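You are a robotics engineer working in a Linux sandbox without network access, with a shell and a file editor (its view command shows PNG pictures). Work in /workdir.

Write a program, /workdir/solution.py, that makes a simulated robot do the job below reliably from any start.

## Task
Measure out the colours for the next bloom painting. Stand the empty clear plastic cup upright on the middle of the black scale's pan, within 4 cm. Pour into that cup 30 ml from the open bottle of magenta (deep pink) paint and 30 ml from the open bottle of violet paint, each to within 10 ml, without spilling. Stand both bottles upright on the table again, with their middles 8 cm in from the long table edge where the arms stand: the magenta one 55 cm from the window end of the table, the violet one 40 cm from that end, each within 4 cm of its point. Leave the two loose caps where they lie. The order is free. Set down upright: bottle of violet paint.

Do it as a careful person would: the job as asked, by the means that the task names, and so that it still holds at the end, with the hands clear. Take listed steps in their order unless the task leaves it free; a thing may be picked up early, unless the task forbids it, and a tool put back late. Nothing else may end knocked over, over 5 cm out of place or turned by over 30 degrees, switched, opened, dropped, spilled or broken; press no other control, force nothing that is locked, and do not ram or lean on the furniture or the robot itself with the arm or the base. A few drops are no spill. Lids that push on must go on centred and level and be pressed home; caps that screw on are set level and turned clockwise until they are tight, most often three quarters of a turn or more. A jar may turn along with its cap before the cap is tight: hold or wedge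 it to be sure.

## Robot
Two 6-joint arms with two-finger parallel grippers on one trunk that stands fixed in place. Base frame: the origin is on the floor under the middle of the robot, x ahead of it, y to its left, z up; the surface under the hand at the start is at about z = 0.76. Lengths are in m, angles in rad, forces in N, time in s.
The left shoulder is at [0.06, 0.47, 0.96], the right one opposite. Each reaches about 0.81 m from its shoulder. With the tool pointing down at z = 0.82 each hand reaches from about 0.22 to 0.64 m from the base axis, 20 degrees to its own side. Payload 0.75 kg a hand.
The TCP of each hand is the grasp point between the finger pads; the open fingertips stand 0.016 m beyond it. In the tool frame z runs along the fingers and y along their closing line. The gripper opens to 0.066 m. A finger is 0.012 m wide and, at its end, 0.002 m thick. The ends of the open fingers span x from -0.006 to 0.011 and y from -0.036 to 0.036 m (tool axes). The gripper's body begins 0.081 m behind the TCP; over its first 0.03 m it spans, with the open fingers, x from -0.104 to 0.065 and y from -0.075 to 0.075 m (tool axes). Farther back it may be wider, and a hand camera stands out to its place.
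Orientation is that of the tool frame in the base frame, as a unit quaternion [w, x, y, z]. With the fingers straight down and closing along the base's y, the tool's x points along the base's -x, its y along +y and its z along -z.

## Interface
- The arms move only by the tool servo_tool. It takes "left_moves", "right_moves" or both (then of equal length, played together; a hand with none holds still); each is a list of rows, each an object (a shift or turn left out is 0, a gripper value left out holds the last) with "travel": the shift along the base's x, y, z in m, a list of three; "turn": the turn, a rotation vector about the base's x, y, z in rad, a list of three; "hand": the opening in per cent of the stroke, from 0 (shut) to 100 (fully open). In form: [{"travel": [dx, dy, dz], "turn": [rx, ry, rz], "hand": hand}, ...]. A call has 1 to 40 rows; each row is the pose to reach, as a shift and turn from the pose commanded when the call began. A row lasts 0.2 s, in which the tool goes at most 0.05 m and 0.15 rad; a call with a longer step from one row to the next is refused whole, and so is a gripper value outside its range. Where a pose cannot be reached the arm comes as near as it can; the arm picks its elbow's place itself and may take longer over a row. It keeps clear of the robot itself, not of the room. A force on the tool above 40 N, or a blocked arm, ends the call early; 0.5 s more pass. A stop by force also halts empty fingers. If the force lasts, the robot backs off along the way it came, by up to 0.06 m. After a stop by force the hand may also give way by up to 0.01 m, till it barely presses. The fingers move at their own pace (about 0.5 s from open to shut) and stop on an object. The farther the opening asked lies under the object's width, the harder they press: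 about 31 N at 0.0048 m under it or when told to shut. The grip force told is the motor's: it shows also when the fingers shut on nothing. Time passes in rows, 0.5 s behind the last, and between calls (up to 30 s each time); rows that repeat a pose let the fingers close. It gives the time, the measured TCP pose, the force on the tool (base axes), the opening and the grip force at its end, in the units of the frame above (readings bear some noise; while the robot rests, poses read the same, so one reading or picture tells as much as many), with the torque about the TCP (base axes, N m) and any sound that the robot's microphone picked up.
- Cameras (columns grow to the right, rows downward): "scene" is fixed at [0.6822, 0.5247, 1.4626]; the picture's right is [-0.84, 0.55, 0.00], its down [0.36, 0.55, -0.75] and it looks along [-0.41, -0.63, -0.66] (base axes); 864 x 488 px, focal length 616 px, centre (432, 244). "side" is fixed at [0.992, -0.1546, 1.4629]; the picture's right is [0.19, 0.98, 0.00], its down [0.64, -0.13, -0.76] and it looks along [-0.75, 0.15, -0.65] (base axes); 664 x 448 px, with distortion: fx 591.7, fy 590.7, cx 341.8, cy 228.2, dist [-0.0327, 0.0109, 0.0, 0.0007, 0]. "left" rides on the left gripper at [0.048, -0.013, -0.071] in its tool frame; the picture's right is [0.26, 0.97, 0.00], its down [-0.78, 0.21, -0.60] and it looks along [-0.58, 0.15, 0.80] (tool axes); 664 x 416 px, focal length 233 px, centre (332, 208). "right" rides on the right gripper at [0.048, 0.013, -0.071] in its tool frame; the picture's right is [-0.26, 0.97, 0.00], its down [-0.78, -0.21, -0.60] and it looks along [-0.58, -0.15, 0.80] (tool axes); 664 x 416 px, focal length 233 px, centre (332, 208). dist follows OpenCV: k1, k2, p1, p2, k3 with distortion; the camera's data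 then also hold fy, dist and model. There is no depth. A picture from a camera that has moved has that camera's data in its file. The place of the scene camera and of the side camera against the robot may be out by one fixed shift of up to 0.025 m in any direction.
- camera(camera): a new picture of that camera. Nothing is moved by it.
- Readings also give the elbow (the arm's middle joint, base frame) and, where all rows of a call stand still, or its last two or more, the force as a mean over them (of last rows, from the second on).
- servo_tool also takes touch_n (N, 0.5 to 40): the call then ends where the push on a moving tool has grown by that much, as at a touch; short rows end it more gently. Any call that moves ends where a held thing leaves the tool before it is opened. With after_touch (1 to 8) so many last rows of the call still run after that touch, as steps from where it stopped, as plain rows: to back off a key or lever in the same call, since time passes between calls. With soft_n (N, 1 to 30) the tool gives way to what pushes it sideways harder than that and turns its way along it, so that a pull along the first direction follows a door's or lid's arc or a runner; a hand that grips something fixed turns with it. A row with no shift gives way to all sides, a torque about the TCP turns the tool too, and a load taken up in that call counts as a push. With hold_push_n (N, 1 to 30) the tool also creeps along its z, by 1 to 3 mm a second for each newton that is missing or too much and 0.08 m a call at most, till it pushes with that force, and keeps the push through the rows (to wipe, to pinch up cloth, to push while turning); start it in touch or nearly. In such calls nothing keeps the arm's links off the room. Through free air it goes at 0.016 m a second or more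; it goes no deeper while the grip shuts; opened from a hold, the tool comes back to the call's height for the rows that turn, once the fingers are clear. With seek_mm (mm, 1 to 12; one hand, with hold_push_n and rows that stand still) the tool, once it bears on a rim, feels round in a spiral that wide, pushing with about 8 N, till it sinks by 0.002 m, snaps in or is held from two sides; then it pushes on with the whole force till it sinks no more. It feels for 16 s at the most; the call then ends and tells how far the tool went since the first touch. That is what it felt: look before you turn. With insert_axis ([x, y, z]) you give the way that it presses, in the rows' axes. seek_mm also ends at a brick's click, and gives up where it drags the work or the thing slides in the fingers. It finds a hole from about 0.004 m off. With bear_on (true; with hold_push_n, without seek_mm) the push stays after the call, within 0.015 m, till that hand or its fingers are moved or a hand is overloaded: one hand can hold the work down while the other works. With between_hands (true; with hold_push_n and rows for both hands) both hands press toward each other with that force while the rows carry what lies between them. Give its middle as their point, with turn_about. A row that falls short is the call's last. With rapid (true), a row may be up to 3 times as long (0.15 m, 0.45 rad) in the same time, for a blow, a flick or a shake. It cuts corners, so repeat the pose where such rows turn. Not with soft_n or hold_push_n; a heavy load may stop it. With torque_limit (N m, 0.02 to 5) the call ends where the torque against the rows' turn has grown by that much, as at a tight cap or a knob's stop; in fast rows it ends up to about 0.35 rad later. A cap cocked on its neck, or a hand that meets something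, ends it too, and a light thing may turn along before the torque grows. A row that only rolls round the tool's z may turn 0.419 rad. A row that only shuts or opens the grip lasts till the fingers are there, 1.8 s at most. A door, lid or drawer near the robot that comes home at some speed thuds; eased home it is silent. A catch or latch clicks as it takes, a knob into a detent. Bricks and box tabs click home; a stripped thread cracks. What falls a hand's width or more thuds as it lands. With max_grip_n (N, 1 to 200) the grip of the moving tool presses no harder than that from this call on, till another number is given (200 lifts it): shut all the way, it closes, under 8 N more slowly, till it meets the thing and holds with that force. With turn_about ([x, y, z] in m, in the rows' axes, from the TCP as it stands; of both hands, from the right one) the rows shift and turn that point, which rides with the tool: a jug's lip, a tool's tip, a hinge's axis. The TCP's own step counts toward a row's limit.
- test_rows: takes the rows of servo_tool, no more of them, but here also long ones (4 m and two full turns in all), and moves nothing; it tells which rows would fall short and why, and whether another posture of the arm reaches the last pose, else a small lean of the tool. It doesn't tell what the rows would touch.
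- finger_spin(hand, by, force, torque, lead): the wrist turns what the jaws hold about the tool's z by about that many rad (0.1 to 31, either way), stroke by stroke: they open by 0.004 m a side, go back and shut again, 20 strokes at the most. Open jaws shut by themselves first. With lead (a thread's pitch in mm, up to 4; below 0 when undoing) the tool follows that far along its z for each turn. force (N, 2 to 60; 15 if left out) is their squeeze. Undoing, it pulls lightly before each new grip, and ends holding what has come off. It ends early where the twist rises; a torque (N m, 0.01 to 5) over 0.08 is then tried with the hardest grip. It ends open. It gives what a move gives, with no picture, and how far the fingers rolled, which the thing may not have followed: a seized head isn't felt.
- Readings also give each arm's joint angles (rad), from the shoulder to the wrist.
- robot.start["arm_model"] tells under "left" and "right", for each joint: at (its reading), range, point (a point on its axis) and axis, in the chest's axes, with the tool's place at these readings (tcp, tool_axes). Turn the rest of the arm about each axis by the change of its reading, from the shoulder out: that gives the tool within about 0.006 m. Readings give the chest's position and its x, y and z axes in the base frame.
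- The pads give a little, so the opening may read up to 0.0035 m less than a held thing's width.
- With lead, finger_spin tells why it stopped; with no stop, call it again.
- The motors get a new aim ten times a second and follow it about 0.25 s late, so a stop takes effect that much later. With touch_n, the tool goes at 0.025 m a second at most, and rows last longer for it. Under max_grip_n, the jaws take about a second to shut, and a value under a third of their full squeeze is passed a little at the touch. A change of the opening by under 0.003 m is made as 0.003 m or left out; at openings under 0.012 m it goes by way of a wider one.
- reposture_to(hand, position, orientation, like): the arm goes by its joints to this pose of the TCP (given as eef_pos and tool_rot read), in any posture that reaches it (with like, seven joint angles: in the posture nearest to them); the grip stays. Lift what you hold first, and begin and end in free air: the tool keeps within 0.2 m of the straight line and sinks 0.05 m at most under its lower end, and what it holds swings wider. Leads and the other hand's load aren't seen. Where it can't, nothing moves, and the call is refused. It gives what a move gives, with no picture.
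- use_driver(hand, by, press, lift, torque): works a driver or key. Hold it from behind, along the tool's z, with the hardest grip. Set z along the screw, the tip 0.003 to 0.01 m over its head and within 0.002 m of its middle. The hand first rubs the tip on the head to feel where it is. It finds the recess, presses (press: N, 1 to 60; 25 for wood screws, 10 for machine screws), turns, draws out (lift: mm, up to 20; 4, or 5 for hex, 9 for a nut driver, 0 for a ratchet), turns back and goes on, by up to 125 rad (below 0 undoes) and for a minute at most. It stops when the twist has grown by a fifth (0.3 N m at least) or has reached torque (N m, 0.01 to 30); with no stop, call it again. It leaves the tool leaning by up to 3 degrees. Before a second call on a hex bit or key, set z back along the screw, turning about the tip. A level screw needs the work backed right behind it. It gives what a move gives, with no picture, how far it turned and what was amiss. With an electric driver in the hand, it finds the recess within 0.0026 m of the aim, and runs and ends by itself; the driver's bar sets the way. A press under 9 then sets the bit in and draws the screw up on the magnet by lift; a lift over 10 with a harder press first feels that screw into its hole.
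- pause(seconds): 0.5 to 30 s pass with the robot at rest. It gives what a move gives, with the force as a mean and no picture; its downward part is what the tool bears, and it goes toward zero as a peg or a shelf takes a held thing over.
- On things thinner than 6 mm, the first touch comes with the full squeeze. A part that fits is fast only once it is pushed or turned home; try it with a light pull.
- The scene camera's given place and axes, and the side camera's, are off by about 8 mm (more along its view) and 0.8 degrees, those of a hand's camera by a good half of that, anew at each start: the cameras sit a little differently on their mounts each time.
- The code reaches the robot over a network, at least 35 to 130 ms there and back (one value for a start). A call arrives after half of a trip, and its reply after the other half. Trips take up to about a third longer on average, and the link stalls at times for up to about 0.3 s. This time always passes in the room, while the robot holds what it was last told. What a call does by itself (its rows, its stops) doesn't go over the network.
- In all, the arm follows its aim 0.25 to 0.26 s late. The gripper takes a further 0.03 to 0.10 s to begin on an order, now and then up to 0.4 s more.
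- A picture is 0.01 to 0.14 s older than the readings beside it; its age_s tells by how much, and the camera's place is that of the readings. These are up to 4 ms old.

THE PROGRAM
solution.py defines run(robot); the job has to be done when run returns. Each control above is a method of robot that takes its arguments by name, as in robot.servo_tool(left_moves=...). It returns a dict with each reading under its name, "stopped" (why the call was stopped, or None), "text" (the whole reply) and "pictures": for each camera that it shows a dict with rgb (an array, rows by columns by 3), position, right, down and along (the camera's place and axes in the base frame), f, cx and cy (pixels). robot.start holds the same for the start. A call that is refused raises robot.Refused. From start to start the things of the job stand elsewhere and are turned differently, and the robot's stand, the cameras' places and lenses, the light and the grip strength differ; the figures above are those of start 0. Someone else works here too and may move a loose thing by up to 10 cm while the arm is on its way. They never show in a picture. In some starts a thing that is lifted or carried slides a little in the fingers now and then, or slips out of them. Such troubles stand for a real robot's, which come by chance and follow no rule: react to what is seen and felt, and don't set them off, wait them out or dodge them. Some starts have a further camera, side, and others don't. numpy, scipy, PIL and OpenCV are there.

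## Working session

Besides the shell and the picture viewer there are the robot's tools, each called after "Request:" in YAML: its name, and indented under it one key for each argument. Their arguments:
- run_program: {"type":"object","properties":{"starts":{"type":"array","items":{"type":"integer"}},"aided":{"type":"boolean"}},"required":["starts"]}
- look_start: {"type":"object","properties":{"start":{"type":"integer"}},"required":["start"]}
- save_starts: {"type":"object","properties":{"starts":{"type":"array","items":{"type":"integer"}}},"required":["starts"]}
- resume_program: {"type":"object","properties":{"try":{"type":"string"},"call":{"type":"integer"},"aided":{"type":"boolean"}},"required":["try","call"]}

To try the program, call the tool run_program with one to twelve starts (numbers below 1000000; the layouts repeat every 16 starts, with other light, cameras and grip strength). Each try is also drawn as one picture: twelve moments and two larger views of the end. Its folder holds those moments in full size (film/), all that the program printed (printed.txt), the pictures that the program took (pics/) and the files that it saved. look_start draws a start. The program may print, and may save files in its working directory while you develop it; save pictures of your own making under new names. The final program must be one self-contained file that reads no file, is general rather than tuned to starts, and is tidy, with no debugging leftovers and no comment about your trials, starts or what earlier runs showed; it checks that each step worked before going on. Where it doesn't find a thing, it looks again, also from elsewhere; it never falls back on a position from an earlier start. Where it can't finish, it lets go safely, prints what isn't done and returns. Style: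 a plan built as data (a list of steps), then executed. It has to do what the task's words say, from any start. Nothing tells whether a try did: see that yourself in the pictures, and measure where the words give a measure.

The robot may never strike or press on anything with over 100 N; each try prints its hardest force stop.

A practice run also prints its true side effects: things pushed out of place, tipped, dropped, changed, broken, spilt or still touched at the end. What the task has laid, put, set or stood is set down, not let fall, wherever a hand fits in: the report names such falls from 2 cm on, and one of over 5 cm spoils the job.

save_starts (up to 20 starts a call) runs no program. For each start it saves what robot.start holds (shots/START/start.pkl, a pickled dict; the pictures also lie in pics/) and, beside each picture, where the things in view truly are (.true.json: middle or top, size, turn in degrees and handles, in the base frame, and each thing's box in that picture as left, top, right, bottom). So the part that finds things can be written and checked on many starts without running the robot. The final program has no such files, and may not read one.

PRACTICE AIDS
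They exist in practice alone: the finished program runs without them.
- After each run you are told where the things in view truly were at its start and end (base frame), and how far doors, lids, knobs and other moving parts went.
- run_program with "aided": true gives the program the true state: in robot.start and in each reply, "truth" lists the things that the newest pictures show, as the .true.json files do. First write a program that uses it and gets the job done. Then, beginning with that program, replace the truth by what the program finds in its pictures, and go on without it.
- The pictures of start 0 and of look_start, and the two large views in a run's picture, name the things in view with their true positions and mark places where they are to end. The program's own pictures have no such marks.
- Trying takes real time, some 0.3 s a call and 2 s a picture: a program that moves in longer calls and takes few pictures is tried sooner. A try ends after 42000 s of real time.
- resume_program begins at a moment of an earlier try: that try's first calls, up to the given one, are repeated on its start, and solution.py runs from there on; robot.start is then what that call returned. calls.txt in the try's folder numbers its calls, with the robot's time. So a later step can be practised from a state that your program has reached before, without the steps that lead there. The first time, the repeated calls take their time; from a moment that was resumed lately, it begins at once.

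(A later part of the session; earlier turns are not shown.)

```bash
cd /workdir; cat src/p1.py src/p15.py src/p2.py
```

```text
"""Stand the cup on the scale, weigh two paints into it and put the bottles in their places."""
import contextlib
import math
from collections import namedtuple
from functools import lru_cache

import cv2
import numpy as np
from numpy.lib.stride_tricks import sliding_window_view
from scipy.ndimage import gaussian_filter1d
from scipy.spatial.transform import Rotation

# ------------------------------------------------------------------ the job

PAINTS = ("violet", "magenta")
LOOSE = (*PAINTS, "cup")
DOSE, SHORTFALL = 35, 5                              # grams in 30 ml of paint, and by how many a dose may fall short
FROM_EDGE, FROM_END = 0.08, {"magenta": 0.55, "violet": 0.40}
PLACE_TOLERANCE = 0.022                              # a thing farther than this from its place is set down anew
TABLE_Z = 0.76
SCALE_SIZE = (0.22, 0.17, 0.018)
PAN = np.array([0.018, 0.0, SCALE_SIZE[2]])          # in the scale's frame: x runs away from the display
DISPLAY = np.array([-0.086, 0.0, SCALE_SIZE[2]])
DISPLAY_SIZE = (0.025, 0.061)
CUP_HEIGHT, CUP_RIM, CUP_FOOT = 0.071, 0.036, 0.025
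BOTTLE_HEIGHT, BOTTLE_RADIUS, LABEL_TOP = 0.148, 0.0255, 0.076
UP = np.array([0.0, 0.0, 1.0])


class Trouble(Exception):
    """A step cannot be finished."""


# ----------------------------------------------------------------- geometry

Pose = namedtuple("Pose", "p R")


def turn(vector):
    return Rotation.from_rotvec(vector).as_matrix()


def turn_vector(R):
    return Rotation.from_matrix(R).as_rotvec()


def about(axis, angles):
    """Rotation matrices about the x (0), y (1) or z (2) axis."""
    i, j = (axis + 1) % 3, (axis + 2) % 3
    R = np.zeros(np.shape(angles) + (3, 3))
    R[..., axis, axis] = 1
    R[..., i, i] = R[..., j, j] = np.cos(angles)
    R[..., j, i] = np.sin(angles)
    R[..., i, j] = -R[..., j, i]
    return R


def unit(v):
    return v / np.maximum(np.linalg.norm(v, axis=-1, keepdims=True), 1e-9)


def standing(x, y, z=TABLE_Z, yaw=0.0):
    return Pose(np.array([x, y, z], float), about(2, yaw))


def placed(pose, points):
    return pose.p + np.asarray(points) @ pose.R.T


def chain(a, b):
    return Pose(a.p + (a.R @ b.p[..., None])[..., 0], a.R @ b.R)


def inverse(a):
    return Pose(-a.R.T @ a.p, a.R.T)


def shifted(pose, shift):
    return Pose(pose.p + shift, pose.R)


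def swivelled(grasp, angle):
    """A pose in the tool's frame, turned about the line along which the fingers close."""
    return chain(Pose(np.zeros(3), about(1, angle)), grasp)


def apart(a, b):
    """The level distance between two poses."""
    return np.linalg.norm((a.p - b.p)[:2])


def tool_pose(reading, hand):
    w, x, y, z = reading[hand + "_tool_rot"]
    return Pose(np.array(reading[hand + "_eef_pos"], float), Rotation.from_quat([x, y, z, w]).as_matrix())




# -------------------------------------------------------- the robot's build

SIDE = {"left": -1, "right": 1}
UPPER_ARM, FOREARM, HAND = math.hypot(0.3, 0.06), 0.3, 0.2
UPPER_ARM_SLANT = math.atan2(0.3, 0.06)
WRIST_TO_TOOL = np.array([[0, 0, 1.0], [0, 1, 0], [-1, 0, 0]])
JOINT_LOW = np.array([-3.05, -1.815, 0.035, -3.05, -1.83, -3.05])
JOINT_HIGH = np.array([3.05, 1.222, 3.107, 3.05, 2.0, 3.05])
FULL_OPENING = 0.066
PLATFORM_TOP, PLATFORM_FRONT = 0.833, 0.18           # the plate that the arms are bolted to
ROBOT_POSTS = np.array([[0.06, 0.47, 0.075, 1], [0.06, -0.47, 0.075, 1], [0, 0, 0.03, 2]])      # x, y, radius, top

# In the tool frame; y is counted from the finger's pad. Spheres are x, y, z and radius.
FINGER_HULL = np.array([[0.010, -0.001, 0.018], [-0.003, -0.001, 0.018], [0.010, 0.002, 0.018], [0.017, 0.034, -0.028],
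                        [0.019, 0.036, -0.040], [0.012, 0.045, -0.066], [-0.02, 0.045, -0.075], [-0.03, -0.002, -0.06]])
FINGER_SPHERES = np.array([[0.003, 0.004, 0.008, 0.009], [0, 0.008, -0.012, 0.013], [0, 0.017, -0.035, 0.02],
                           [0, 0.018, -0.062, 0.024]])
BODY_SPHERES = np.array([[0, 0.052, -0.096, 0.025], [0, -0.052, -0.096, 0.025], [0, 0, -0.1, 0.035],
                         [0.047, 0, -0.085, 0.02], [-0.078, 0, -0.1, 0.032], [-0.045, 0, -0.125, 0.028],
                         [0, 0, -0.145, 0.038], [0, 0, -0.2, 0.042]])


def shoulder(hand):
    return np.array([0.06, -0.47 * SIDE[hand], 0.96])


def skeleton(hand, joints):
    """The elbow, the wrist and the tool's pose for one or many sets of joint angles."""
    q, side = np.moveaxis(joints, -1, 0), SIDE[hand]
    heading = about(2, side * q[0])
    forearm = heading @ about(1, q[1] + q[2] - math.pi / 2)
    elbow = shoulder(hand) + UPPER_ARM * (heading @ about(1, q[1] - UPPER_ARM_SLANT))[..., 0]
    wrist = elbow + FOREARM * forearm[..., 0]
    R = forearm @ about(0, side * q[3]) @ about(1, q[4]) @ about(0, side * q[5]) @ WRIST_TO_TOOL
    return elbow, wrist, Pose(wrist + HAND * R[..., 2], R)


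def forward(hand, joints):
    return skeleton(hand, joints)[2]


def backward(hand, pose, bend):
    """Joint angles for one or many tool poses, with the wrist bent to the side of bend's sign; NaN out of reach."""
    side, bend = SIDE[hand], np.sign(bend)
    x, y, z = np.moveaxis(pose.p - HAND * pose.R[..., 2] - shoulder(hand), -1, 0)
    heading, out = np.arctan2(y, x), np.hypot(x, y)
    span = np.hypot(out, z)
    with np.errstate(invalid="ignore"):
        upper = np.arctan2(z, out) + np.arccos((UPPER_ARM ** 2 + span ** 2 - FOREARM ** 2) / (2 * UPPER_ARM * span))
    lower = np.arctan2(z - UPPER_ARM * np.sin(upper), out - UPPER_ARM * np.cos(upper))
    M = about(1, lower) @ about(2, -heading) @ pose.R @ WRIST_TO_TOOL.T
    lift = UPPER_ARM_SLANT - upper
    return np.stack([side * heading, lift, math.pi / 2 - lower - lift,
                     side * np.arctan2(bend * M[..., 1, 0], -bend * M[..., 2, 0]),
                     bend * np.arccos(np.clip(M[..., 0, 0], -1, 1)),
                     side * np.arctan2(bend * M[..., 0, 1], bend * M[..., 0, 2])], axis=-1)


def both_fingers(points, opening):
    """A finger's points or spheres, for either finger at this opening."""
    pair = [points.copy(), points.copy()]
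    for finger, side in zip(pair, (-1, 1)):
        finger[:, 1] = side * (points[:, 1] + opening / 2)
    return pair


def moved_spheres(pose, spheres):
    centres = pose.p[..., None, :] + spheres[:, :3] @ np.swapaxes(pose.R, -1, -2)
    return np.concatenate([centres, np.broadcast_to(spheres[:, 3:], centres.shape[:-1] + (1,))], axis=-1)


def link_spheres(start, end, radii):
    share = np.linspace(0, 1, len(radii), endpoint=False)[:, None]
    centres = start[..., None, :] + share * (end - start)[..., None, :]
    return np.concatenate([centres, np.broadcast_to(np.array(radii)[:, None], centres.shape[:-1] + (1,))], axis=-1)


def arm_spheres(hand, joints, opening):
    """Spheres that wrap the forearm and the hand, the fingers first."""
    elbow, wrist, tool = skeleton(hand, joints)
    on_hand = np.vstack(both_fingers(FINGER_SPHERES, opening) + [BODY_SPHERES])
    forearm = link_spheres(elbow, wrist, [0.055, 0.04, 0.035, 0.04, 0.04, 0.038])
    return np.concatenate([moved_spheres(tool, on_hand), forearm], axis=-2)


def whole_arm_spheres(hand, joints, opening):
    upper = link_spheres(shoulder(hand), skeleton(hand, joints)[0], [0.07, 0.04, 0.035, 0.035, 0.035, 0.04])
    return np.vstack([arm_spheres(hand, joints, opening), upper])


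def joints_of(reading, hand):
    return np.delete(np.array(reading[hand + "_joint angles"], float), 2)
# ------------------------------------------------------------------- vision


class View:
    """One picture as a pinhole camera, with the layers in which outlines are sought."""

    def __init__(self, name, picture):
        self.name = name
        self.blockers = np.zeros((0, 4))             # spheres that stand in the way
        self.tool, self.opening = None, 0.0          # of the hand that carries the camera, if any
        self.covers = []                             # that hand's fingers, as polygons in the picture
        axes = np.column_stack([picture[k] for k in ("right", "down", "along")])
        self.pose = Pose(np.array(picture["position"], float), Rotation.from_matrix(axes).as_matrix())
        self.focal = np.array([picture["f"], picture.get("fy") or picture["f"]], float)
        self.centre = np.array([picture["cx"], picture["cy"]], float) - 0.5
        rgb = np.ascontiguousarray(picture["rgb"])
        if picture.get("dist") is not None:
            K = np.array([[self.focal[0], 0, self.centre[0]], [0, self.focal[1], self.centre[1]], [0, 0, 1]])
            distortion = np.array(picture["dist"], float)
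            maps = cv2.initUndistortRectifyMap(K, distortion, None, K, rgb.shape[1::-1], cv2.CV_32FC1)
            rgb = cv2.remap(rgb, *maps, cv2.INTER_LINEAR, borderMode=cv2.BORDER_REPLICATE)
        self.rgb, self.size, self._layers = rgb, np.array(rgb.shape[1::-1]), {}

    def white(self):
        """The colour of the table and walls in this picture."""
        px = self.rgb[::4, ::4].reshape(-1, 3).astype(np.float32) + 1
        high, low = px.max(1), px.min(1)
        pale = px[(low > 0.7 * high) & (high < 252)]
        pale = pale if len(pale) > 50 else px
        level = pale.sum(1)
        return np.median(pale[level >= np.percentile(level, 80)], axis=0)

    def layer(self, name):
        if name not in self._layers:
            r, g, b = cv2.split(self.rgb.astype(np.float32) / self.white())
            if name == "grey":
                image = (r + g + b) / 3
            elif name == "pale":
                image = np.maximum(np.minimum(np.minimum(r, g), b) - 0.4, 0)
            else:
                hue = np.degrees(np.arctan2(cv2.blur(b - g, (3, 3)), cv2.blur(r - g, (3, 3))))
                image = np.maximum(b - g, 0) * np.interp(hue, PAINT_HUES[name], [0, 1, 1, 0]).astype(np.float32)
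            self._layers[name] = image
        return self._layers[name]

    def project(self, points):
        c = (points - self.pose.p) @ self.pose.R
        return c[..., :2] / np.maximum(c[..., 2:], 1e-3) * self.focal + self.centre

    def shows(self, pixels, border=3):
        return ((pixels >= border) & (pixels <= self.size - 1 - border)).all(-1)

    def sample(self, layer, pixels):
        flat = np.clip(pixels, -1, 2000).astype(np.float32).reshape(-1, pixels.shape[-2], 2)
        values = cv2.remap(self.layer(layer), flat, None, cv2.INTER_LINEAR, borderMode=cv2.BORDER_REPLICATE)
        return values.reshape(pixels.shape[:-1])

    def hidden(self, points):
        """Which points lie behind the robot's plate, an arm or the camera's own fingers."""
        eye = self.pose.p
        share = (PLATFORM_TOP - eye[2]) / np.minimum(points[:, 2] - eye[2], -1e-6)
        behind = (share > 0) & (share < 1) & (eye[0] + share * (points[:, 0] - eye[0]) < PLATFORM_FRONT + 0.02)
        for polygon in self.covers:
            past_pads = np.abs((points - self.tool.p) @ self.tool.R[:, 1]) > self.opening / 2 + 0.004
            behind |= (depth_inside(polygon, self.project(points)) > 0) & (past_pads | (self.opening < 0.03))
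        return behind | (sight_gaps(eye, points, self.blockers) < 0)


def convex_outline(pixels):
    return pixels[cv2.convexHull(pixels.astype(np.float32), returnPoints=False)[:, 0]]


def depth_inside(polygon, pixels):
    """How far the pixels lie inside a convex polygon; negative outside."""
    normals = unit(np.roll(polygon, -1, axis=0) - polygon)[:, ::-1] * [1, -1]
    return ((polygon * normals).sum(1) - pixels @ normals.T).min(-1)


def sight_gaps(eye, points, spheres):
    """By how much the lines of sight from one eye or many to the points miss the spheres."""
    rays, to_centres = points - eye[..., None, :], spheres[:, :3] - eye[..., None, :]
    along = unit(rays) @ np.swapaxes(to_centres, -1, -2)
    miss = np.sqrt(np.maximum((to_centres ** 2).sum(-1)[..., None, :] - along ** 2, 0)) - spheres[:, 3]
    between = (along > 0) & (along < np.linalg.norm(rays, axis=-1)[..., None])
    return np.where(between, miss, 1.0).min(-1, initial=1.0)


CELL = 0.04                                          # the side of the squares in which the table is searched
PAINT_HUES = {"magenta": (7, 14, 38, 46), "violet": (38, 48, 84, 96)}   # degrees in the (R - G, B - G) plane

# A part is a convex body or, if open, a line with its inside on the left. Its outline shows in one layer:
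# sign 1 where the inside is higher there, -1 where it is lower; contrast is a plain step. Sign 0 is for
# clear plastic, which dims a pale ground, though never to black, and greys a dark one.
Part = namedtuple("Part", "points layer sign contrast count closed", defaults=(True,))
Outline = namedtuple("Outline", "part points normals")
Sighting = namedtuple("Sighting", "view name pose points pixels normals score")


def rings(profile):
    angles = np.linspace(0, 2 * math.pi, 36, endpoint=False)
    return np.array([[r * math.cos(a), r * math.sin(a), z] for r, z in profile for a in angles])


def slab(length, width, corner, heights, centre=(0, 0)):
    arc = rings([(corner, z) for z in heights])
    reach = np.array([length / 2 - corner, width / 2 - corner, 0])
    return arc + np.where(arc >= 0, reach, -reach) + [centre[0], centre[1], 0]


def bottle_shape(colour, foot=((0.0235, 0), (BOTTLE_RADIUS, 0.003))):
    body = rings([*foot, (BOTTLE_RADIUS, 0.112), (0.0225, 0.1185), (0.0135, 0.128)])
    neck = rings([(0.012, 0.128), (0.012, BOTTLE_HEIGHT)])
    return [Part(body, colour, 1, 0.07, 56), Part(neck, colour, 1, 0.07, 20)]


SHAPES = {
    "magenta": bottle_shape("magenta"),
    "violet": bottle_shape("violet"),
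    "cup": [Part(rings([(CUP_FOOT, 0), (CUP_RIM, CUP_HEIGHT)]), "grey", 0, 0.07, 64)],
    "scale": [Part(slab(*SCALE_SIZE[:2], 0.02, (0.004, SCALE_SIZE[2])), "grey", -1, 0.2, 48),
              Part(slab(*DISPLAY_SIZE, 0.0001, DISPLAY[2:], DISPLAY[:2]), "grey", 1, 0.15, 24)],
    "edge": [Part(np.array([[0, y, 0], [0, y + 0.2, 0]]), "pale", 1, 0.15, 10, False)
             for y in np.arange(-0.5, 0.4, 0.2)],
}
HELD_SHAPES = {"cup": SHAPES["cup"], **{paint: bottle_shape(paint, [(BOTTLE_RADIUS, LABEL_TOP)]) for paint in PAINTS}}


def fingertip_shape(hand, opening):
    """The silhouettes of both fingertips in the hand's own camera."""
    parts = []
    for side in (-1, 1):
        outer = [0.0035, 0.0127, -0.022] if side == SIDE[hand] else [0.003, 0.0152, -0.022]
        front, back = np.array([0.0088, opening / 2 - 0.0007, 0.016]), np.array([-0.0021, opening / 2, 0.016])
        line = np.array([front + outer, front, back, back + [-0.0065, 0, -0.035]]) * [1, side, 1]
        parts.append(Part(line[::-side], "grey", -1, 0.15, 36, False))
    return parts


def outlines(view, parts, pose):
    """Evenly spread points on the silhouette of each part, with their outward normals in the picture."""
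    found, hulls = [], []
    for part in parts:
        world = placed(pose, part.points)
        if ((world - view.pose.p) @ view.pose.R[:, 2]).min() < 0.015:
            continue
        pixels = view.project(world)
        order = np.arange(len(pixels))
        if part.closed:
            order = cv2.convexHull(pixels.astype(np.float32), returnPoints=False)[:, 0]
            order = np.append(order, order[0])
        steps = np.diff(pixels[order], axis=0)
        run = np.concatenate([[0], np.cumsum(np.linalg.norm(steps, axis=1) + 1e-9)])
        at = np.interp((np.arange(part.count) + 0.5) / part.count * run[-1], run, np.arange(len(run)))
        i = at.astype(int)
        points = part.points[order[i]] + (at - i)[:, None] * (part.points[order[i + 1]] - part.points[order[i]])
        found.append(Outline(part, points, unit(steps[i])[:, ::-1] * [1, -1]))
        hulls.append(pixels[order[:-1]])
    visible = []
    for own, (part, points, normals) in enumerate(found):
        world = placed(pose, points)
        keep = ~view.hidden(world)
        for other, hull in enumerate(hulls):
            if other != own and part.closed and found[other].part.sign == part.sign:
                keep &= depth_inside(hull, view.project(world)) < -1
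        if keep.any():
            visible.append(Outline(part, points[keep], normals[keep]))
    return visible


def step_strength(part, inside, outside):
    step = (inside - outside) / part.contrast
    if part.sign:
        return step * part.sign
    step = np.where(outside > 0.55, -step, np.where(outside < 0.25, step, np.abs(step)))
    return step * np.clip((inside / np.maximum(outside, 0.01) - 0.35) / 0.1, 0, 1)


def outline_scores(view, parts, pose, shifts, gap=2.0):
    """How much of the outline shows (0 to 1) when the thing is shifted by each of the shifts."""
    total, count = np.zeros(len(shifts)), np.zeros(len(shifts))
    for part, points, normals in outlines(view, parts, pose):
        pixels = view.project(placed(pose, points) + shifts[:, None])
        seen = view.shows(pixels)
        tangents = normals[:, ::-1] * [1, -1]
        inside, outside, before, after = (view.sample(part.layer, pixels + gap * way)
                                          for way in (-normals, normals, tangents, -tangents))
        if part.layer in PAINTS:
            inside, outside, before, after = np.minimum([inside, outside, before, after], 1.3 * part.contrast)
        crossing = np.maximum(np.abs(before - after) / part.contrast - 0.6, 0)
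        strength = step_strength(part, inside, outside) - 0.5 * crossing
        total += (np.clip(strength, -0.5, 1) * seen).sum(1)
        count += seen.sum(1)
    return total / np.maximum(count, 0.6 * sum(part.count for part in parts))


def edge_matches(view, parts, pose, reach):
    """For the outline's points, the nearest clear edge within reach pixels: points, pixels and normals."""
    matches = [(np.zeros((0, 3)), np.zeros((0, 2)), np.zeros((0, 2)))]
    offsets = np.arange(-reach - 2, reach + 2.1, 0.5)
    for part, points, normals in outlines(view, parts, pose):
        pixels = view.project(placed(pose, points))
        line = pixels[:, None] + offsets[:, None] * normals[:, None]
        tangents = (normals[:, ::-1] * [1, -1])[:, None]
        profile = sum(view.sample(part.layer, line + k * tangents) for k in (-1, 0, 1)) / 3
        profile = gaussian_filter1d(profile, 1.2, axis=1)
        strength = step_strength(part, profile[:, :-6], profile[:, 6:])
        middle = strength[:, 1:-1]
        peaks = (middle >= strength[:, :-2]) & (middle > strength[:, 2:]) & (middle > 0.4)
        merit = peaks * np.sqrt(np.clip(middle, 0, 4)) * np.exp(-0.5 * (offsets[4:-4] / reach) ** 2)
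        best, rows = merit.argmax(1), np.arange(len(points))
        before, top, after = (strength[rows, best + k] for k in range(3))
        offset = offsets[best + 4] + 0.25 * (before - after) / np.minimum(before - 2 * top + after, -1e-6)
        edges = pixels + offset[:, None] * normals
        good = (merit.max(1) > 0) & view.shows(edges) & view.shows(pixels)
        matches.append((points[good], edges[good], normals[good]))
    return [np.concatenate(column) for column in zip(*matches)]


def doubt(xy=0.0, z=0.0, tilt=0.0, yaw=0.0):
    """Standard deviations of a pose (turn, then shift); tilt and yaw are in degrees."""
    return np.maximum([math.radians(tilt), math.radians(tilt), math.radians(yaw), xy, xy, z], 1e-6)


def adjust(sightings, things, cameras=None, rounds=6, start=None):
    """Poses of things and cameras that best explain the sightings.

    things maps names and cameras maps views to (expected pose, doubt); other views count as exact."""
    priors = {**things, **(cameras or {})}
    poses = {key: pose for key, (pose, _) in priors.items()}
    poses.update(start or {})
    slot = {key: slice(6 * k, 6 * k + 6) for k, key in enumerate(priors)}
    sigma = np.concatenate([spread for _, spread in priors.values()])
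    for k in range(rounds):
        H = np.eye(len(sigma))
        g = np.concatenate([np.concatenate([turn_vector(poses[key].R @ pose.R.T), poses[key].p - pose.p])
                            for key, (pose, _) in priors.items()]) / sigma
        for s in sightings:
            thing, camera = poses[s.name], poses.get(s.view, s.view.pose)
            world = placed(thing, s.points)
            c = (world - camera.p) @ camera.R
            depth = np.maximum(c[:, 2:], 1e-3)
            error = ((c[:, :2] / depth * s.view.focal + s.view.centre - s.pixels) * s.normals).sum(1)
            pull = s.normals * s.view.focal / depth
            pull = np.column_stack([pull, -(pull * c[:, :2] / depth).sum(1)]) @ camera.R.T
            J = np.zeros((len(world), len(sigma)))
            J[:, slot[s.name]] = np.hstack([np.cross(world - thing.p, pull), pull])
            if s.view in slot:
                J[:, slot[s.view]] = -np.hstack([np.cross(world - camera.p, pull), pull])
            J *= sigma
            weight = 0.5 / (1 + (error / (1.2 * 1.6 ** max(rounds - 3 - k, 0))) ** 2)
            H += J.T @ (J * weight[:, None])
            g += J.T @ (error * weight)
        change = -np.linalg.solve(H, g) * sigma
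        for key, part in slot.items():
            poses[key] = Pose(poses[key].p + change[part][3:], turn(change[part][:3]) @ poses[key].R)
    return poses


def fit(view, name, pose, spread, reaches=(7, 4, 2.5), parts=None):
    """Settles a thing's outline on the edges in one picture."""
    parts = parts or SHAPES[name]
    prior = {name: (pose, spread)}
    for reach in reaches:
        sighting = Sighting(view, name, pose, *edge_matches(view, parts, pose, reach), 0.0)
        pose = adjust([sighting], prior, rounds=4, start={name: pose})[name]
    points, pixels, normals = edge_matches(view, parts, pose, 2)
    score = float(outline_scores(view, parts, pose, np.zeros((1, 3)), 1.5)[0])
    return Sighting(view, name, pose, points, pixels, normals, score)


def grid(*ticks):
    return np.stack(np.meshgrid(*ticks, indexing="ij"), axis=-1).reshape(-1, len(ticks))


def ticks(half, step):
    count = int(half / step + 0.5)
    return step * np.arange(-count, count + 1)


def best_fits(view, name, hits, spread, keep):
    """Fits the best few of the hits (score, pose) and gives the sightings, best first."""
    found = []
    for score, pose in sorted(hits, key=lambda hit: -hit[0])[:keep]:
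        if score > 0.12:
            reach = np.clip(0.007 * view.focal[0] / np.linalg.norm(pose.p - view.pose.p), 5, 12)
            found.append(fit(view, name, pose, spread, (reach, 0.6 * reach, 2.5)))
    return sorted(found, key=lambda sighting: -sighting.score)


def search(view, name, guesses, spread):
    """Sightings of a thing that stands within half a cell of any of the guesses."""
    hits = []
    for pose in guesses:
        if any(view.shows(view.project(placed(pose, part.points)), -20).any() for part in SHAPES[name]):
            pixel = np.linalg.norm(pose.p - view.pose.p) / view.focal[0]
            step = ticks(CELL / 2, float(np.clip(3 * pixel, 0.002, 0.004)))
            shifts = grid(step, step, [0])
            scores = outline_scores(view, SHAPES[name], pose, shifts)
            hits.append((scores.max(), shifted(pose, shifts[scores.argmax()])))
    return best_fits(view, name, hits, spread, keep=6)


def track(view, name, guess, radius, spread):
    """Sightings of a thing that is within radius of the guess in any direction."""
    ray = placed(guess, SHAPES[name][0].points).mean(0) - view.pose.p
    across = unit(np.cross(view.pose.R[:, 1], ray))
    pixel = np.linalg.norm(ray) / view.focal[0]
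    step = ticks(radius, max(2.5 * pixel, radius / 12))
    sideways = grid(step, step) @ np.array([across, np.cross(unit(ray), across)])
    hits = [(1.0, guess)]
    for depth in ticks(radius, 0.07 * np.linalg.norm(ray)):
        shifts = sideways + depth * unit(ray)
        scores = outline_scores(view, SHAPES[name], guess, shifts, 0.8 * (step[1] - step[0]) / pixel)
        hits.append((scores.max(), shifted(guess, shifts[scores.argmax()])))
    return best_fits(view, name, hits, spread, keep=3)


def between_fingers(view, name, grasp, play):
    """The score and the pose in the tool's frame of a thing that slides and swivels on the pads, with play across."""
    sinking, sideways, gap = (0.046, 0.004, 5) if name in PAINTS else (0.014, 0.012, 2.5)
    axis, across = grasp.R[:, 2], np.array([0.0, 1.0, 0.0])
    steps = grid(np.arange(-sinking, 0.015, 0.002), ticks(play, 0.002), ticks(sideways, 0.002))
    shifts, swivels = steps @ np.array([axis, across, np.cross(axis, across)]), np.radians(ticks(16, 4))
    poses = [chain(view.tool, swivelled(grasp, swivel)) for swivel in swivels]
    scores = np.array([outline_scores(view, HELD_SHAPES[name], pose, shifts @ view.tool.R.T, gap) for pose in poses])
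    scores -= 4 * np.minimum(np.linalg.norm(shifts, axis=1), 0.02) + 0.4 * np.abs(swivels)[:, None]
    weights = np.exp((scores - scores.max()) / 0.015)
    weights /= weights.sum()
    return scores.max(), shifted(swivelled(grasp, weights.sum(1) @ swivels), weights.sum(0) @ shifts)


def cells(pose, radius):
    step = ticks(radius, CELL)
    return [shifted(pose, shift) for shift in grid(step, step, [0]) if np.linalg.norm(shift) <= radius + CELL / 2]


def end_lines(view, edge, places):
    """How clearly a dark line runs across the table at each of the places along its edge."""
    points = placed(edge, grid(np.linspace(0.015, 0.15, 12), places, [0]))
    pixels = view.project(points)
    seen = view.shows(pixels) & ~view.hidden(points) & ((points - view.pose.p) @ view.pose.R[:, 2] > 0)
    grey = np.where(seen, view.sample("grey", pixels), np.nan).reshape(12, -1)
    grey = gaussian_filter1d(grey, 1, axis=1)
    valley = np.minimum(np.roll(grey, 7, axis=1), np.roll(grey, -7, axis=1)) - grey
    return np.median(np.nan_to_num(valley), axis=0)


FONT = """
 ++###+  |   +++   |  +###+  |  +###+  |    +++  | ++++++  |  +###+  |+######+ |  +###+  |  +##+   |         |
 +#####+ | +###+   | ###+##+ | ###+##+ |    ###  | ######+ | +#####+ |++++++## | ###+##+ | ###+##+ |         |
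+##  +#+ |+#+##+   | ##   ## |+##   ## |   ####  | ##      | ##   ++ |     +#+ |+##   ## |+##   ## |         |
+#+   ## |   +#+   |      ## |      ## |  +#+##  |+#+      | #+      |     ##  |+#+   ## |+#+   ## | +###++#+|
+#+   ##+|   +#+   |     +## |     ##+ |  #+ ##  |+##+##+  |+#+ ++   |    ##+  | ##+ ##+ |+#+   ##+| ##+ +###|
##+   ##+|   +#+   |    +##+ |   ###+  | ##  ##  |+######+ |+######+ |    ##   | +#####  | ##  +##+| ##   +##|
##+   ##+|   +#+   |   +##+  |   +###+ |+#   ##  | +    ## |+##   ## |   ##+   | ##+ +#+ | +######+|+##    ##|
+#+   ##+|   +#+   |  +##    |      ## |##   ##+ |      ## |+#+   ##+|   ##    |+#+   ## |   ++ ## |+##    ##|
+##   ## |   +#+   | +##     |++    ##+|########+|      ## | ##   ## |  +#+    |##+   ##+|      ## | ##   +##|
 ##++##+ |   +#+   | ##+     |+##  +## |     ##+ |+#+  +## | ##+  ## |  ##+    |+#+   ## | #+  +#+ | ##+  +##|
 +#####+ |+####### |+#######+| ######+ |     ##  | ######  | +#####+ |  ##+    | ######+ | +####+  | +###+###|
  ++++   | +++++++ |++++++++ |  +++++  |     ++  |  ++++   |   ++++  |  ++     |  +++++  |  ++++   |      +##|
"""
FONT_DOT, FONT_TOP = 0.00131, 0.0098                 # a dot's size; the text's top, from the display's middle


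@lru_cache
def display_texts():
    """The display's look for each weight in grams at several blurs, as vectors to correlate with."""
    dots = np.array([[max(" +#".find(c), 0) / 2 for c in line] for line in FONT.strip("\n").split("\n")], np.float32)
    glyphs = [np.kron(dots[:, k:k + 9], np.ones((2, 2))) for k in range(0, dots.shape[1], 10)]
    texts = []
    for grams in range(150):
        text = np.hstack([glyphs[int(digit)] for digit in str(grams)] + [np.zeros((24, 10)), glyphs[10]])
        text = np.pad(text, ((0, 0), ((84 - text.shape[1]) // 2,) * 2))
        texts.append([cv2.GaussianBlur(text, (0, 0), blur, borderType=cv2.BORDER_CONSTANT).ravel()
                      for blur in (1.2, 2, 3)])
    return unit(np.array(texts) - np.mean(texts, axis=-1, keepdims=True)).astype(np.float32)


def read_display(view, scale):
    """How well each whole number of grams matches the display (-1 to 1)."""
    scale = fit(view, "scale", scale, doubt(0.004, 0.003, 1, 1), (4, 2), SHAPES["scale"][1:]).pose
    rows, columns = FONT_TOP - (np.arange(30) - 2.5) * FONT_DOT / 2, (44.5 - np.arange(90)) * FONT_DOT / 2
    patch = view.sample("grey", view.project(placed(scale, DISPLAY + grid(rows, columns, [0])))).reshape(30, 90)
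    ink = 1 - patch / np.maximum(cv2.blur(cv2.dilate(patch, np.ones((11, 11))), (9, 9)), 0.05)
    windows = sliding_window_view(ink, (24, 84)).reshape(-1, 24 * 84)
    return (display_texts() @ unit(windows - windows.mean(1, keepdims=True)).T).max(axis=(1, 2))
```

```bash
cd /workdir; cat src/p3.py src/p4.py
```

```text
# ------------------------------------------------------------------ the map

SURE = {"scale": 0.5, "cup": 0.55, "magenta": 0.42, "violet": 0.42, "edge": 0.45}     # least scores of outlines
LEGIBLE, PLAIN = 0.8, 0.88                           # matches of the display with a weight
WORK_AREA = grid(np.arange(0.22, 0.6, CELL), np.arange(-0.46, 0.56, CELL))
END_GAP = 0.01                                       # the dark line lies this far past the table's end, at the wall
SWIVELS = np.radians([-30, -15, 0, 15, 30])
HAND_DOUBT = doubt(0.008, 0.008, 2.5, 2.5)           # of a hand, against its readings
FIXED_DOUBT, TRUED_DOUBT = doubt(0.018, 0.018, 0.8, 0.8), doubt(0.002, 0.002, 0.1, 0.1)


class Eyes:
    """The cameras, and the map of where the things are."""

    def __init__(self, robot, arms):
        self.robot, self.arms = robot, arms
        self.fixed = [camera for camera in robot.start["pictures"] if camera not in SIDE]
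        self.where, self.trued, self.corner = {}, {}, None
        self.mount, self.mount_errors = {}, {hand: [] for hand in SIDE}

    def view(self, camera):
        view = View(camera, self.robot.camera(camera=camera)["pictures"][camera])
        view.blockers = np.vstack([arm.spheres() for arm in self.arms.values() if arm.hand != camera])
        view.pose = self.trued.get(camera, view.pose)
        if camera in SIDE:
            arm = self.arms[camera]
            self.mount.setdefault(camera, chain(inverse(arm.pose), view.pose))
            view.tool = chain(view.pose, inverse(self.mount[camera]))
            if arm.opening > 0.9 * FULL_OPENING and len(self.mount_errors[camera]) < 8:
                self.check_mount(view, arm)
            view.pose, view.opening = chain(view.tool, self.camera_in_tool(camera)), arm.opening
            view.covers = [convex_outline(view.project(placed(view.tool, hull)))
                           for hull in both_fingers(FINGER_HULL, arm.opening)]
        return view

    def check_mount(self, view, arm):
        """Notes how far the camera sits off its given place, from where it sees the open fingertips."""
        parts, step = fingertip_shape(arm.hand, arm.opening), ticks(0.012, 0.002)
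        shifts = grid(step, step, step) @ view.tool.R.T
        scores = outline_scores(view, parts, view.tool, shifts, 3) - 300 * (shifts ** 2).sum(1)
        seen = fit(view, "fingers", shifted(view.tool, shifts[scores.argmax()]), doubt(0.01, 0.01), parts=parts)
        if seen.score > 0.5:
            self.mount_errors[arm.hand].append((view.tool.p - seen.pose.p) @ view.tool.R)

    def camera_in_tool(self, hand):
        return shifted(self.mount[hand], np.median(self.mount_errors[hand] or [np.zeros(3)], axis=0))

    def is_held(self, name):
        return any(arm.load == name for arm in self.arms.values())

    def stands(self, name):
        return name in self.where and not self.is_held(name)

    def inside_scale(self, pose):
        """How far a place lies inside the scale's outline; negative outside."""
        if "scale" not in self.where:
            return -1.0
        return (np.array(SCALE_SIZE[:2]) / 2 - np.abs(chain(inverse(self.where["scale"]), pose).p[:2])).min()

    def has_room(self, name, pose):
        """Whether a cup or a bottle could stand there, beside what has been found before it."""
        if name not in LOOSE:
            return True
        bottles = [self.where[other] for other in PAINTS if other != name and self.stands(other)]
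        return abs(self.inside_scale(pose)) > 0.01 and all(apart(bottle, pose) > 0.05 for bottle in bottles)

    def settled(self, name, pose):
        """The pose of a thing that stands at this place, on the table or on the scale."""
        height = TABLE_Z + (PAN[2] if name in LOOSE and self.inside_scale(pose) > 0 else 0)
        return standing(*pose.p[:2], height, math.atan2(pose.R[1, 0], pose.R[0, 0]))

    def place_of(self, sighting):
        """Where the line of sight puts a thing, given what it stands on."""
        if self.is_held(sighting.name):
            return sighting.pose
        middle = placed(sighting.pose, SHAPES[sighting.name][0].points).mean(0)
        ray, rise = middle - sighting.view.pose.p, self.settled(sighting.name, sighting.pose).p[2] - sighting.pose.p[2]
        return self.settled(sighting.name, shifted(sighting.pose, ray * rise / min(ray[2], -0.05)))

    def freedom(self, name, view=None):
        """How far a thing's pose may give way to its outline: in the map, or as one untrued camera sees it."""
        yaw = 0 if name in LOOSE else 10
        if self.is_held(name):
            return doubt(0.02, 0.02, 4, 4)
        return doubt(0.05, 0, 0, yaw) if view is None else doubt(0.03, 0.015, 3, yaw)

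    def camera_doubt(self, view):
        if view.tool:
            return HAND_DOUBT
        return TRUED_DOUBT if view.name in self.trued else FIXED_DOUBT

    def searches(self, name):
        """Ever wider sets of places at which to seek a thing."""
        if name == "edge":
            yield [standing(x, 0, yaw=yaw) for x in np.arange(0.18, 0.4, CELL) for yaw in np.radians(ticks(6, 1))]
            return
        if name in self.where:
            yield cells(self.where[name], 0.12)
        for yaw in [0] + (sorted(range(-168, 181, 12), key=abs)[1:] if name == "scale" else []):
            yield [standing(x, y, yaw=math.radians(yaw)) for x, y in WORK_AREA]

    def agreed(self, sightings):
        """The sure sightings, one of each view, that agree best about a thing's place."""
        sure = [s for s in sightings if s.score >= SURE[s.name]]
        places = [self.place_of(s) for s in sure]
        best = []
        for centre in places:
            near = [s for s, place in zip(sure, places) if self.disagreement(s.name, centre, place) < 0.05]
            near = list({s.view: s for s in sorted(near, key=lambda s: s.score)}.values())
            best = max(best, near, key=lambda group: sum(s.score - SURE[s.name] + 0.02 for s in group))
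        return best

    @staticmethod
    def disagreement(name, a, b):
        """How far two places of a thing differ; the table's edge has no place along itself."""
        return np.linalg.norm(chain(inverse(a), b).p * [1, name != "edge", 1])

    def near(self, name, views, guess):
        radius = 0.045 if self.is_held(name) else 0.03
        return self.agreed([s for view in views for s in track(view, name, guess, radius, self.freedom(name, view))])

    def expect_load(self, arm, views):
        """Puts a held bottle on the map where the readings say, swivelled on the pads as the cameras see it."""
        guesses = {swivel: chain(arm.pose, swivelled(arm.grasp, swivel)) for swivel in SWIVELS}
        merits = {swivel: sum(s.score - 0.3 for s in self.near(arm.load, views, guess)) - 0.5 * abs(swivel)
                  for swivel, guess in guesses.items()}
        self.where[arm.load] = guesses[max(merits, key=merits.get)]

    def find(self, name, views, witnesses):
        """Sightings of a thing at its known place or else at a new one, on which that many cameras must agree."""
        if name in self.where:
            found = self.near(name, views, self.where[name])
            if found or self.is_held(name):
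                return found
        for guesses in self.searches(name):
            guesses = [self.settled(name, guess) for guess in guesses]
            found = [s for view in views for s in search(view, name, guesses, self.freedom(name, view))]
            found = self.agreed([s for s in found if self.has_room(name, self.place_of(s))])
            if len(found) >= (witnesses if name in LOOSE else 1):
                return found
        return []

    def locate(self, names, views, witnesses=2):
        """Brings the map up to date from these pictures and gives the names that were not seen."""
        cameras = {view: (view.pose, self.camera_doubt(view)) for view in views}
        things, sightings = {}, []

        def settle():
            poses = adjust(sightings, things, cameras, start={view: view.pose for view in views})
            self.where.update({name: poses[name] for name in things})
            for view in views:
                view.pose = poses[view]

        for name in names:
            found = self.find(name, views, witnesses)
            if found:
                expected = self.where[name] if self.is_held(name) else self.place_of(max(found, key=lambda s: s.score))
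                things[name] = (expected, self.freedom(name))
                sightings += found
                settle()
        if things:
            closer = doubt(0.004, 0.002, 0.5, 0.5)
            sightings = [fit(view, name, self.where[name], closer, (4, 2.5)) for view in views for name in things]
            sightings = [s for s in sightings if s.score >= SURE[s.name] - 0.1]
            settle()
        return [name for name in names if name not in {s.name for s in sightings}]

    def measure_table(self, views):
        """Finds the corner between the long edge and the window end, and keeps the fixed cameras as trued."""
        edge, places = self.where["edge"], np.arange(-0.9, -0.3, 0.002)
        lines = sum(gaussian_filter1d(np.clip(end_lines(view, edge, places), 0, 0.08), 2) for view in views)
        if lines.max() > 0.015:
            self.corner = shifted(edge, edge.R[:, 1] * (places[lines.argmax()] + END_GAP))
            self.trued = {view.name: view.pose for view in views if not view.tool}

    def true_tool(self, view):
        """Where a hand truly is, going by its camera's place once that is trued."""
        return chain(view.pose, inverse(self.camera_in_tool(view.name)))

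    def seen_ahead(self, arm, name, expected):
        """The pose in the tool's frame of a thing that the hand is closing in on, or None."""
        view = self.view(arm.hand)
        found = track(view, name, expected, 0.03, doubt(0.02, 0.02, 5))
        return chain(inverse(view.tool), found[0].pose) if found and found[0].score >= SURE[name] - 0.1 else None


class Gauge:
    """The scale's display, as one camera that stands still sees it."""

    def __init__(self, eyes, cameras):
        """Takes the first of the cameras in which the digits are plain, or else the best."""
        self.eyes, self.last, best = eyes, None, 0
        for camera in cameras:
            view = eyes.view(camera)
            for pose in self.scale_poses(view):
                match = read_display(view, pose).max()
                if match > best:
                    best, self.camera, self.scale = match, camera, pose
            if best >= PLAIN:
                break
        if best < LEGIBLE:
            raise Trouble("cannot read the scale")

    def scale_poses(self, view):
        freedom = self.eyes.freedom("scale", view)
        for sighting in track(view, "scale", self.eyes.where["scale"], 0.045, freedom):
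            pose = fit(view, "scale", sighting.pose, freedom).pose
            yield pose
            yield fit(view, "scale", pose, doubt(0.02, 0.02, 3, 3), parts=SHAPES["scale"][1:]).pose

    def grams(self):
        """The weight shown; of digits that look alike, those win that follow on from the last reading."""
        for _ in range(3):
            matches = read_display(self.eyes.view(self.camera), self.scale)
            if matches.max() >= LEGIBLE - 0.03:
                if self.last is not None:
                    matches[max(self.last - 3, 0):self.last + 10] += 0.015
                self.last = int(matches.argmax())
                return self.last
        raise Trouble("cannot read the scale any more")

    def steady_grams(self):
        readings = [self.grams() for _ in range(3)]
        while np.ptp(readings[-3:]) > 0 and len(readings) < 15:
            readings.append(self.grams())
        return int(np.median(readings[-3:]))


# ----------------------------------------------------------- moving the arms

FRICTION = np.array([0.003, 0.019, 0.0074, 0.003, 0.004, 0.003])    # rad by which a moving joint trails its order
SAG = np.array([0, 0.049, 0.010, 0.044, 0.029, 0])                  # rad for each metre of the hand's lever
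BOTTLE_SAG = np.array([0, 0.005, 0.005, 0.018, 0.017, 0])
STRAIGHT_WRIST = 0.3                                 # nearer to straight than this, the servo cannot steer the wrist


def between(a, b, shares):
    shares = np.asarray(shares)[:, None]
    return Pose(a.p + shares * (b.p - a.p), turn(shares * turn_vector(b.R @ a.R.T)) @ a.R)


def distance_and_angle(a, b):
    return np.linalg.norm(b.p - a.p, axis=-1), np.linalg.norm(turn_vector(b.R @ np.swapaxes(a.R, -1, -2)), axis=-1)


class Arm:
    """One arm, steered by its joint angles with allowance for their friction and sag."""

    def __init__(self, robot, hand, readings):
        self.robot, self.hand, self.readings = robot, hand, readings
        self.order = self.goal = self.joints
        self.lead, self.trim = np.zeros(6), np.zeros(6)
        self.in_step = False                         # whether order is what the robot itself holds as commanded
        self.load = None                             # the name of the thing held
        self.grasp = self.first_grasp = None         # its pose in the tool's frame: now, and when it was taken

    @property
    def joints(self):
        return joints_of(self.readings, self.hand)

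    @property
    def pose(self):
        return tool_pose(self.readings, self.hand)

    @property
    def opening(self):
        return self.readings[self.hand + "_opening"]

    def spheres(self):
        return whole_arm_spheres(self.hand, self.joints, self.opening)

    def call(self, control, **arguments):
        try:
            reply = control(**arguments)
        except self.robot.Refused as refusal:
            raise Trouble(f"the {self.hand} arm refused a move: {refusal}")
        self.readings.update(reply)
        if reply["stopped"] or "out of reach" in reply["text"]:
            self.order = self.goal = self.joints
            self.in_step = False
            raise Trouble(f"the {self.hand} arm stopped short: {reply['stopped'] or 'out of reach'}")

    def send(self, orders, opening=None, limits=(0.045, 0.14), **options):
        """Plays the joint orders as rows of the servo, splitting any step that is too long for one row."""
        steps = [self.order]
        for order in orders:
            distance, angle = distance_and_angle(forward(self.hand, steps[-1]), forward(self.hand, order))
            steps += list(np.linspace(steps[-1], order, int(max(distance / limits[0], angle / limits[1])) + 2)[1:])
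        for first in range(1, len(steps), 40):
            base, poses = forward(self.hand, self.order), forward(self.hand, np.array(steps[first:first + 40]))
            rows = [{"travel": (p - base.p).tolist(), "turn": turn_vector(R @ base.R.T).tolist()}
                    for p, R in zip(*poses)]
            if opening is not None:
                rows[0]["hand"] = opening
            self.order = steps[first:first + 40][-1]
            self.call(self.robot.servo_tool, **{self.hand + "_moves": rows}, **options)

    def order_for(self, joints):
        self.lead = np.clip(self.lead + (joints - self.goal) / 0.002, -1, 1)
        self.goal = joints
        levers = (forward(self.hand, joints + 0.001 * np.eye(6)).p[:, 2] - forward(self.hand, joints).p[2]) / 0.001
        return joints + levers * (SAG + BOTTLE_SAG * (self.load in PAINTS)) + FRICTION * self.lead + self.trim

    def follow(self, path, pace=1.0, opening=None):
        """Eases along a path of joint angles from where the arm is; pace 1 is 0.04 m or 0.12 rad a row at most."""
        if not np.isfinite(path).all() or np.abs(np.diff(path, axis=0)).max() > 1:
            raise Trouble(f"the {self.hand} arm cannot follow the way")
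        distance, angle = distance_and_angle(forward(self.hand, path[:-1]), forward(self.hand, path[1:]))
        lengths = np.max([distance / 0.04, angle / 0.12, np.abs(np.diff(path, axis=0)).max(1) / 0.2], axis=0) / pace
        run = np.concatenate([[0], np.cumsum(lengths + 1e-9)])
        count = int(run[-1]) + 4
        at = np.cumsum(np.minimum(np.minimum(np.arange(1, count + 1), np.arange(count, 0, -1)), 4))
        self.goal = path[0]
        rows = np.column_stack([np.interp(at / at[-1] * run[-1], run, joint) for joint in path.T])
        self.send([self.order_for(joints) for joints in rows], opening)
        self.trim = np.clip(self.trim + 0.4 * (self.goal - self.joints) * (np.abs(self.lead) > 0.99), -0.025, 0.025)

    def swing(self, target, opening=None):
        """Takes the empty hand to the target angles along a straight line of the joints."""
        if not self.in_step:
            self.reposture(self.joints)
        start = self.joints
        if start[4] * target[4] < 0:
            bends = np.sign(start[4]) * STRAIGHT_WRIST * np.array([1, -1])
            shares = np.clip((bends - start[4]) / (target[4] - start[4]), 0, 1)
            before, after = start + shares[:, None] * (target - start)
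            self.follow(np.linspace(start, before, 20), opening=opening)
            self.reposture(after)
        self.follow(np.linspace(self.joints, target, 20), opening=opening)

    def reposture(self, joints):
        self.order = self.order_for(joints)
        pose = forward(self.hand, self.order)
        quaternion = np.roll(Rotation.from_matrix(pose.R).as_quat(), 1)
        self.call(self.robot.reposture_to, hand=self.hand, position=pose.p.tolist(), orientation=quaternion.tolist(),
                  like=np.insert(self.order, 2, 0).tolist())
        self.in_step = True

    def line(self, target, pace=0.4):
        self.follow(backward(self.hand, between(self.pose, target, np.linspace(0, 1, 20)), self.joints[4]), pace)

    def reach(self, target, pace=0.4):
        """Goes straight to the target and makes good what friction leaves over."""
        for _ in range(3):
            self.line(target, pace)
            distance, angle = distance_and_angle(self.pose, target)
            if distance < 0.005 and angle < 0.035:
                break

    def roll(self, angle):
        """Turns the hand about its own axis with the last joint alone."""
        self.send([self.order_for(self.goal + np.eye(6)[5] * SIDE[self.hand] * angle)], limits=(0.045, 0.4))

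    def grip(self, opening, force=200):
        self.send([self.order] * 3, opening, max_grip_n=force)

    def touch_down(self, height):
        """Lowers the load, which hangs about that high, till the arm stays behind its goal because the load bears."""
        self.line(shifted(self.pose, -UP * max(height - 0.012, 0.004)), 0.25)
        start, lags = forward(self.hand, self.goal), []
        for depth in np.arange(0, 0.06, 0.004):
            goal = backward(self.hand, shifted(start, -UP * depth), self.joints[4])
            if depth:
                self.send([self.order_for(goal)])
            lags.append(self.pose.p[2] - forward(self.hand, goal).p[2])
            if lags[-1] > min(min(lags), 0.003) + 0.007:
                return
        raise Trouble(f"the {self.load} found nothing to stand on")


# ------------------------------------------------------------------ planning

LOW_THINGS, CLUTTER = 0.02, 0.055                    # heights over the table: scale and caps, tools that lie about
BETWEEN_ARMS = 0.025                                 # further room, as neither arm is quite where it is read
CUP_SPHERES = np.array([[0, 0, 0.028, 0.034], [0, 0, 0.052, 0.038]])
BOTTLE_SPHERES = np.array([[0, 0, 0.024, 0.029], [0, 0, 0.06, 0.027], [0, 0, 0.098, 0.028], [0, 0, 0.135, 0.017]])
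LOAD_SPHERES = {"cup": CUP_SPHERES, **dict.fromkeys(PAINTS, BOTTLE_SPHERES)}
Room = namedtuple("Room", "floor wall posts spheres")


def gaps(room, spheres):
    """How far each sphere stays from everything in the room."""
    x, y, z, radius = np.moveaxis(spheres, -1, 0)
    beside = np.hypot(x[..., None] - room.posts[:, 0], y[..., None] - room.posts[:, 1]) - room.posts[:, 2]
    posts = np.hypot(np.maximum(beside, 0), np.maximum(z[..., None] - room.posts[:, 3], 0)).min(-1)
    others = np.linalg.norm(spheres[..., None, :3] - room.spheres[:, :3], axis=-1) - room.spheres[:, 3]
    others = others.min(-1, initial=1.0) - BETWEEN_ARMS
    platform = np.hypot(np.maximum(x - PLATFORM_FRONT, 0), np.maximum(z - PLATFORM_TOP, 0))
    return np.min([z - room.floor, y - room.wall, posts, others, platform], axis=0) - radius


def margins(hand, joints, room, opening, load=None, may_straighten=False):
    """How much is to spare in each respect at each posture: 1 is plenty and 0 is nothing."""
    spheres = arm_spheres(hand, joints, opening)
    if load is not None:
        spheres = np.concatenate([spheres, moved_spheres(forward(hand, joints), load)], axis=-2)
    bend = np.abs(joints[..., 4:5])
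    parts = [(gaps(room, spheres) - 0.005) / 0.035, np.minimum(joints - JOINT_LOW, JOINT_HIGH - joints) / 0.3 - 0.2,
             (joints[..., 2:3] - 0.55) / 0.4, (1.85 - bend) / 0.3, (bend - STRAIGHT_WRIST) / 0.3 + 2 * may_straighten]
    return np.nan_to_num(np.concatenate(parts, axis=-1), nan=-9)


def strain(spare):
    """How awkward each posture is; 100 and more where it cannot be taken."""
    return (np.clip(1 - spare, 0, None) ** 2).sum(-1) + 100 * (spare.min(-1) < 0)


def is_free(hand, joints, room, opening, load=None):
    """Whether a posture can be taken without touching anything, however near to the table it comes."""
    return margins(hand, joints, room._replace(floor=TABLE_Z), opening, load).min() > -0.15


def easiest_way(ways, spare_of):
    """Of paths of joint angles that share their ends, the one that is short and has most to spare."""
    best, least = None, math.inf
    for way in ways:
        steps = np.linalg.norm(np.diff(way, axis=0) * [1.5, 1.5, 1.2, 0.5, 0.7, 0.4], axis=1)
        if steps.max() < 0.5 and steps.sum() < least:
            spare = spare_of(way)
            cost = (steps * (1 + strain(np.maximum(spare, 0))[1:])).sum()
            if cost < least and (spare >= np.minimum(np.minimum(spare[0], spare[-1]) - 0.1, 0)).all():
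                best, least = way, cost
    return best


def swing_way(arm, target, room):
    """A way for the empty hand: straight lines of the joints, by one point between."""
    start, random = arm.joints, np.random.default_rng(0)
    detours = random.normal(size=(200, 6)) * np.linspace(0, 0.7, 200)[:, None] * [0.6, 0.6, 0.6, 1, 1, 1]
    middles = [q for q in (start + target) / 2 + detours if abs(q[4]) > STRAIGHT_WRIST + 0.1]
    middles += [start + share * (target - start) for share in (0.02, 0.98)]
    ways = [np.vstack([np.linspace(start, q, 20), np.linspace(q, target, 20)[1:]]) for q in middles[::-1]]
    way = easiest_way(ways, lambda way: margins(arm.hand, way, room, FULL_OPENING, may_straighten=True))
    if way is None:
        raise Trouble(f"there is no free way for the {arm.hand} hand")
    return [target] if np.abs(way[19] - np.linspace(start, target, 51)).max(1).min() < 0.08 else [way[19], target]


def carry_way(arm, target, room):
    """A way for the loaded hand: straight lines of the tool by one pose between, with the load never tipped far."""
    start, random, shares = arm.pose, np.random.default_rng(0), np.linspace(0, 1, 20)
    halfway = between(start, target, [0.5])
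    ways = []
    for spread in np.linspace(0, 1, 200):
        x, y, z, yaw = random.normal(size=4) * spread * [0.09, 0.09, 0.09, 0.7]
        middle = Pose(halfway.p[0] + [x, y, abs(z)], about(2, yaw) @ halfway.R[0])
        legs = Pose(*map(np.concatenate, zip(between(start, middle, shares), between(middle, target, shares[1:]))))
        uprightness = (legs.R @ arm.grasp.R)[:, 2, 2]
        if uprightness.min() > min(uprightness[0], uprightness[-1]) - 0.02:
            ways.append(backward(arm.hand, legs, arm.joints[4]))
    load = moved_spheres(arm.grasp, LOAD_SPHERES[arm.load])
    way = easiest_way(ways, lambda way: margins(arm.hand, way, room, arm.opening, load))
    if way is None or not is_free(arm.hand, way[-1], room, arm.opening, load):
        raise Trouble(f"there is no free way to carry the {arm.load}")
    return way


def pointing(yaw, pitch):
    """The tool's axes when it points that way, pitched down, with the fingers side by side."""
    return about(2, yaw) @ about(1, pitch) @ WRIST_TO_TOOL
```

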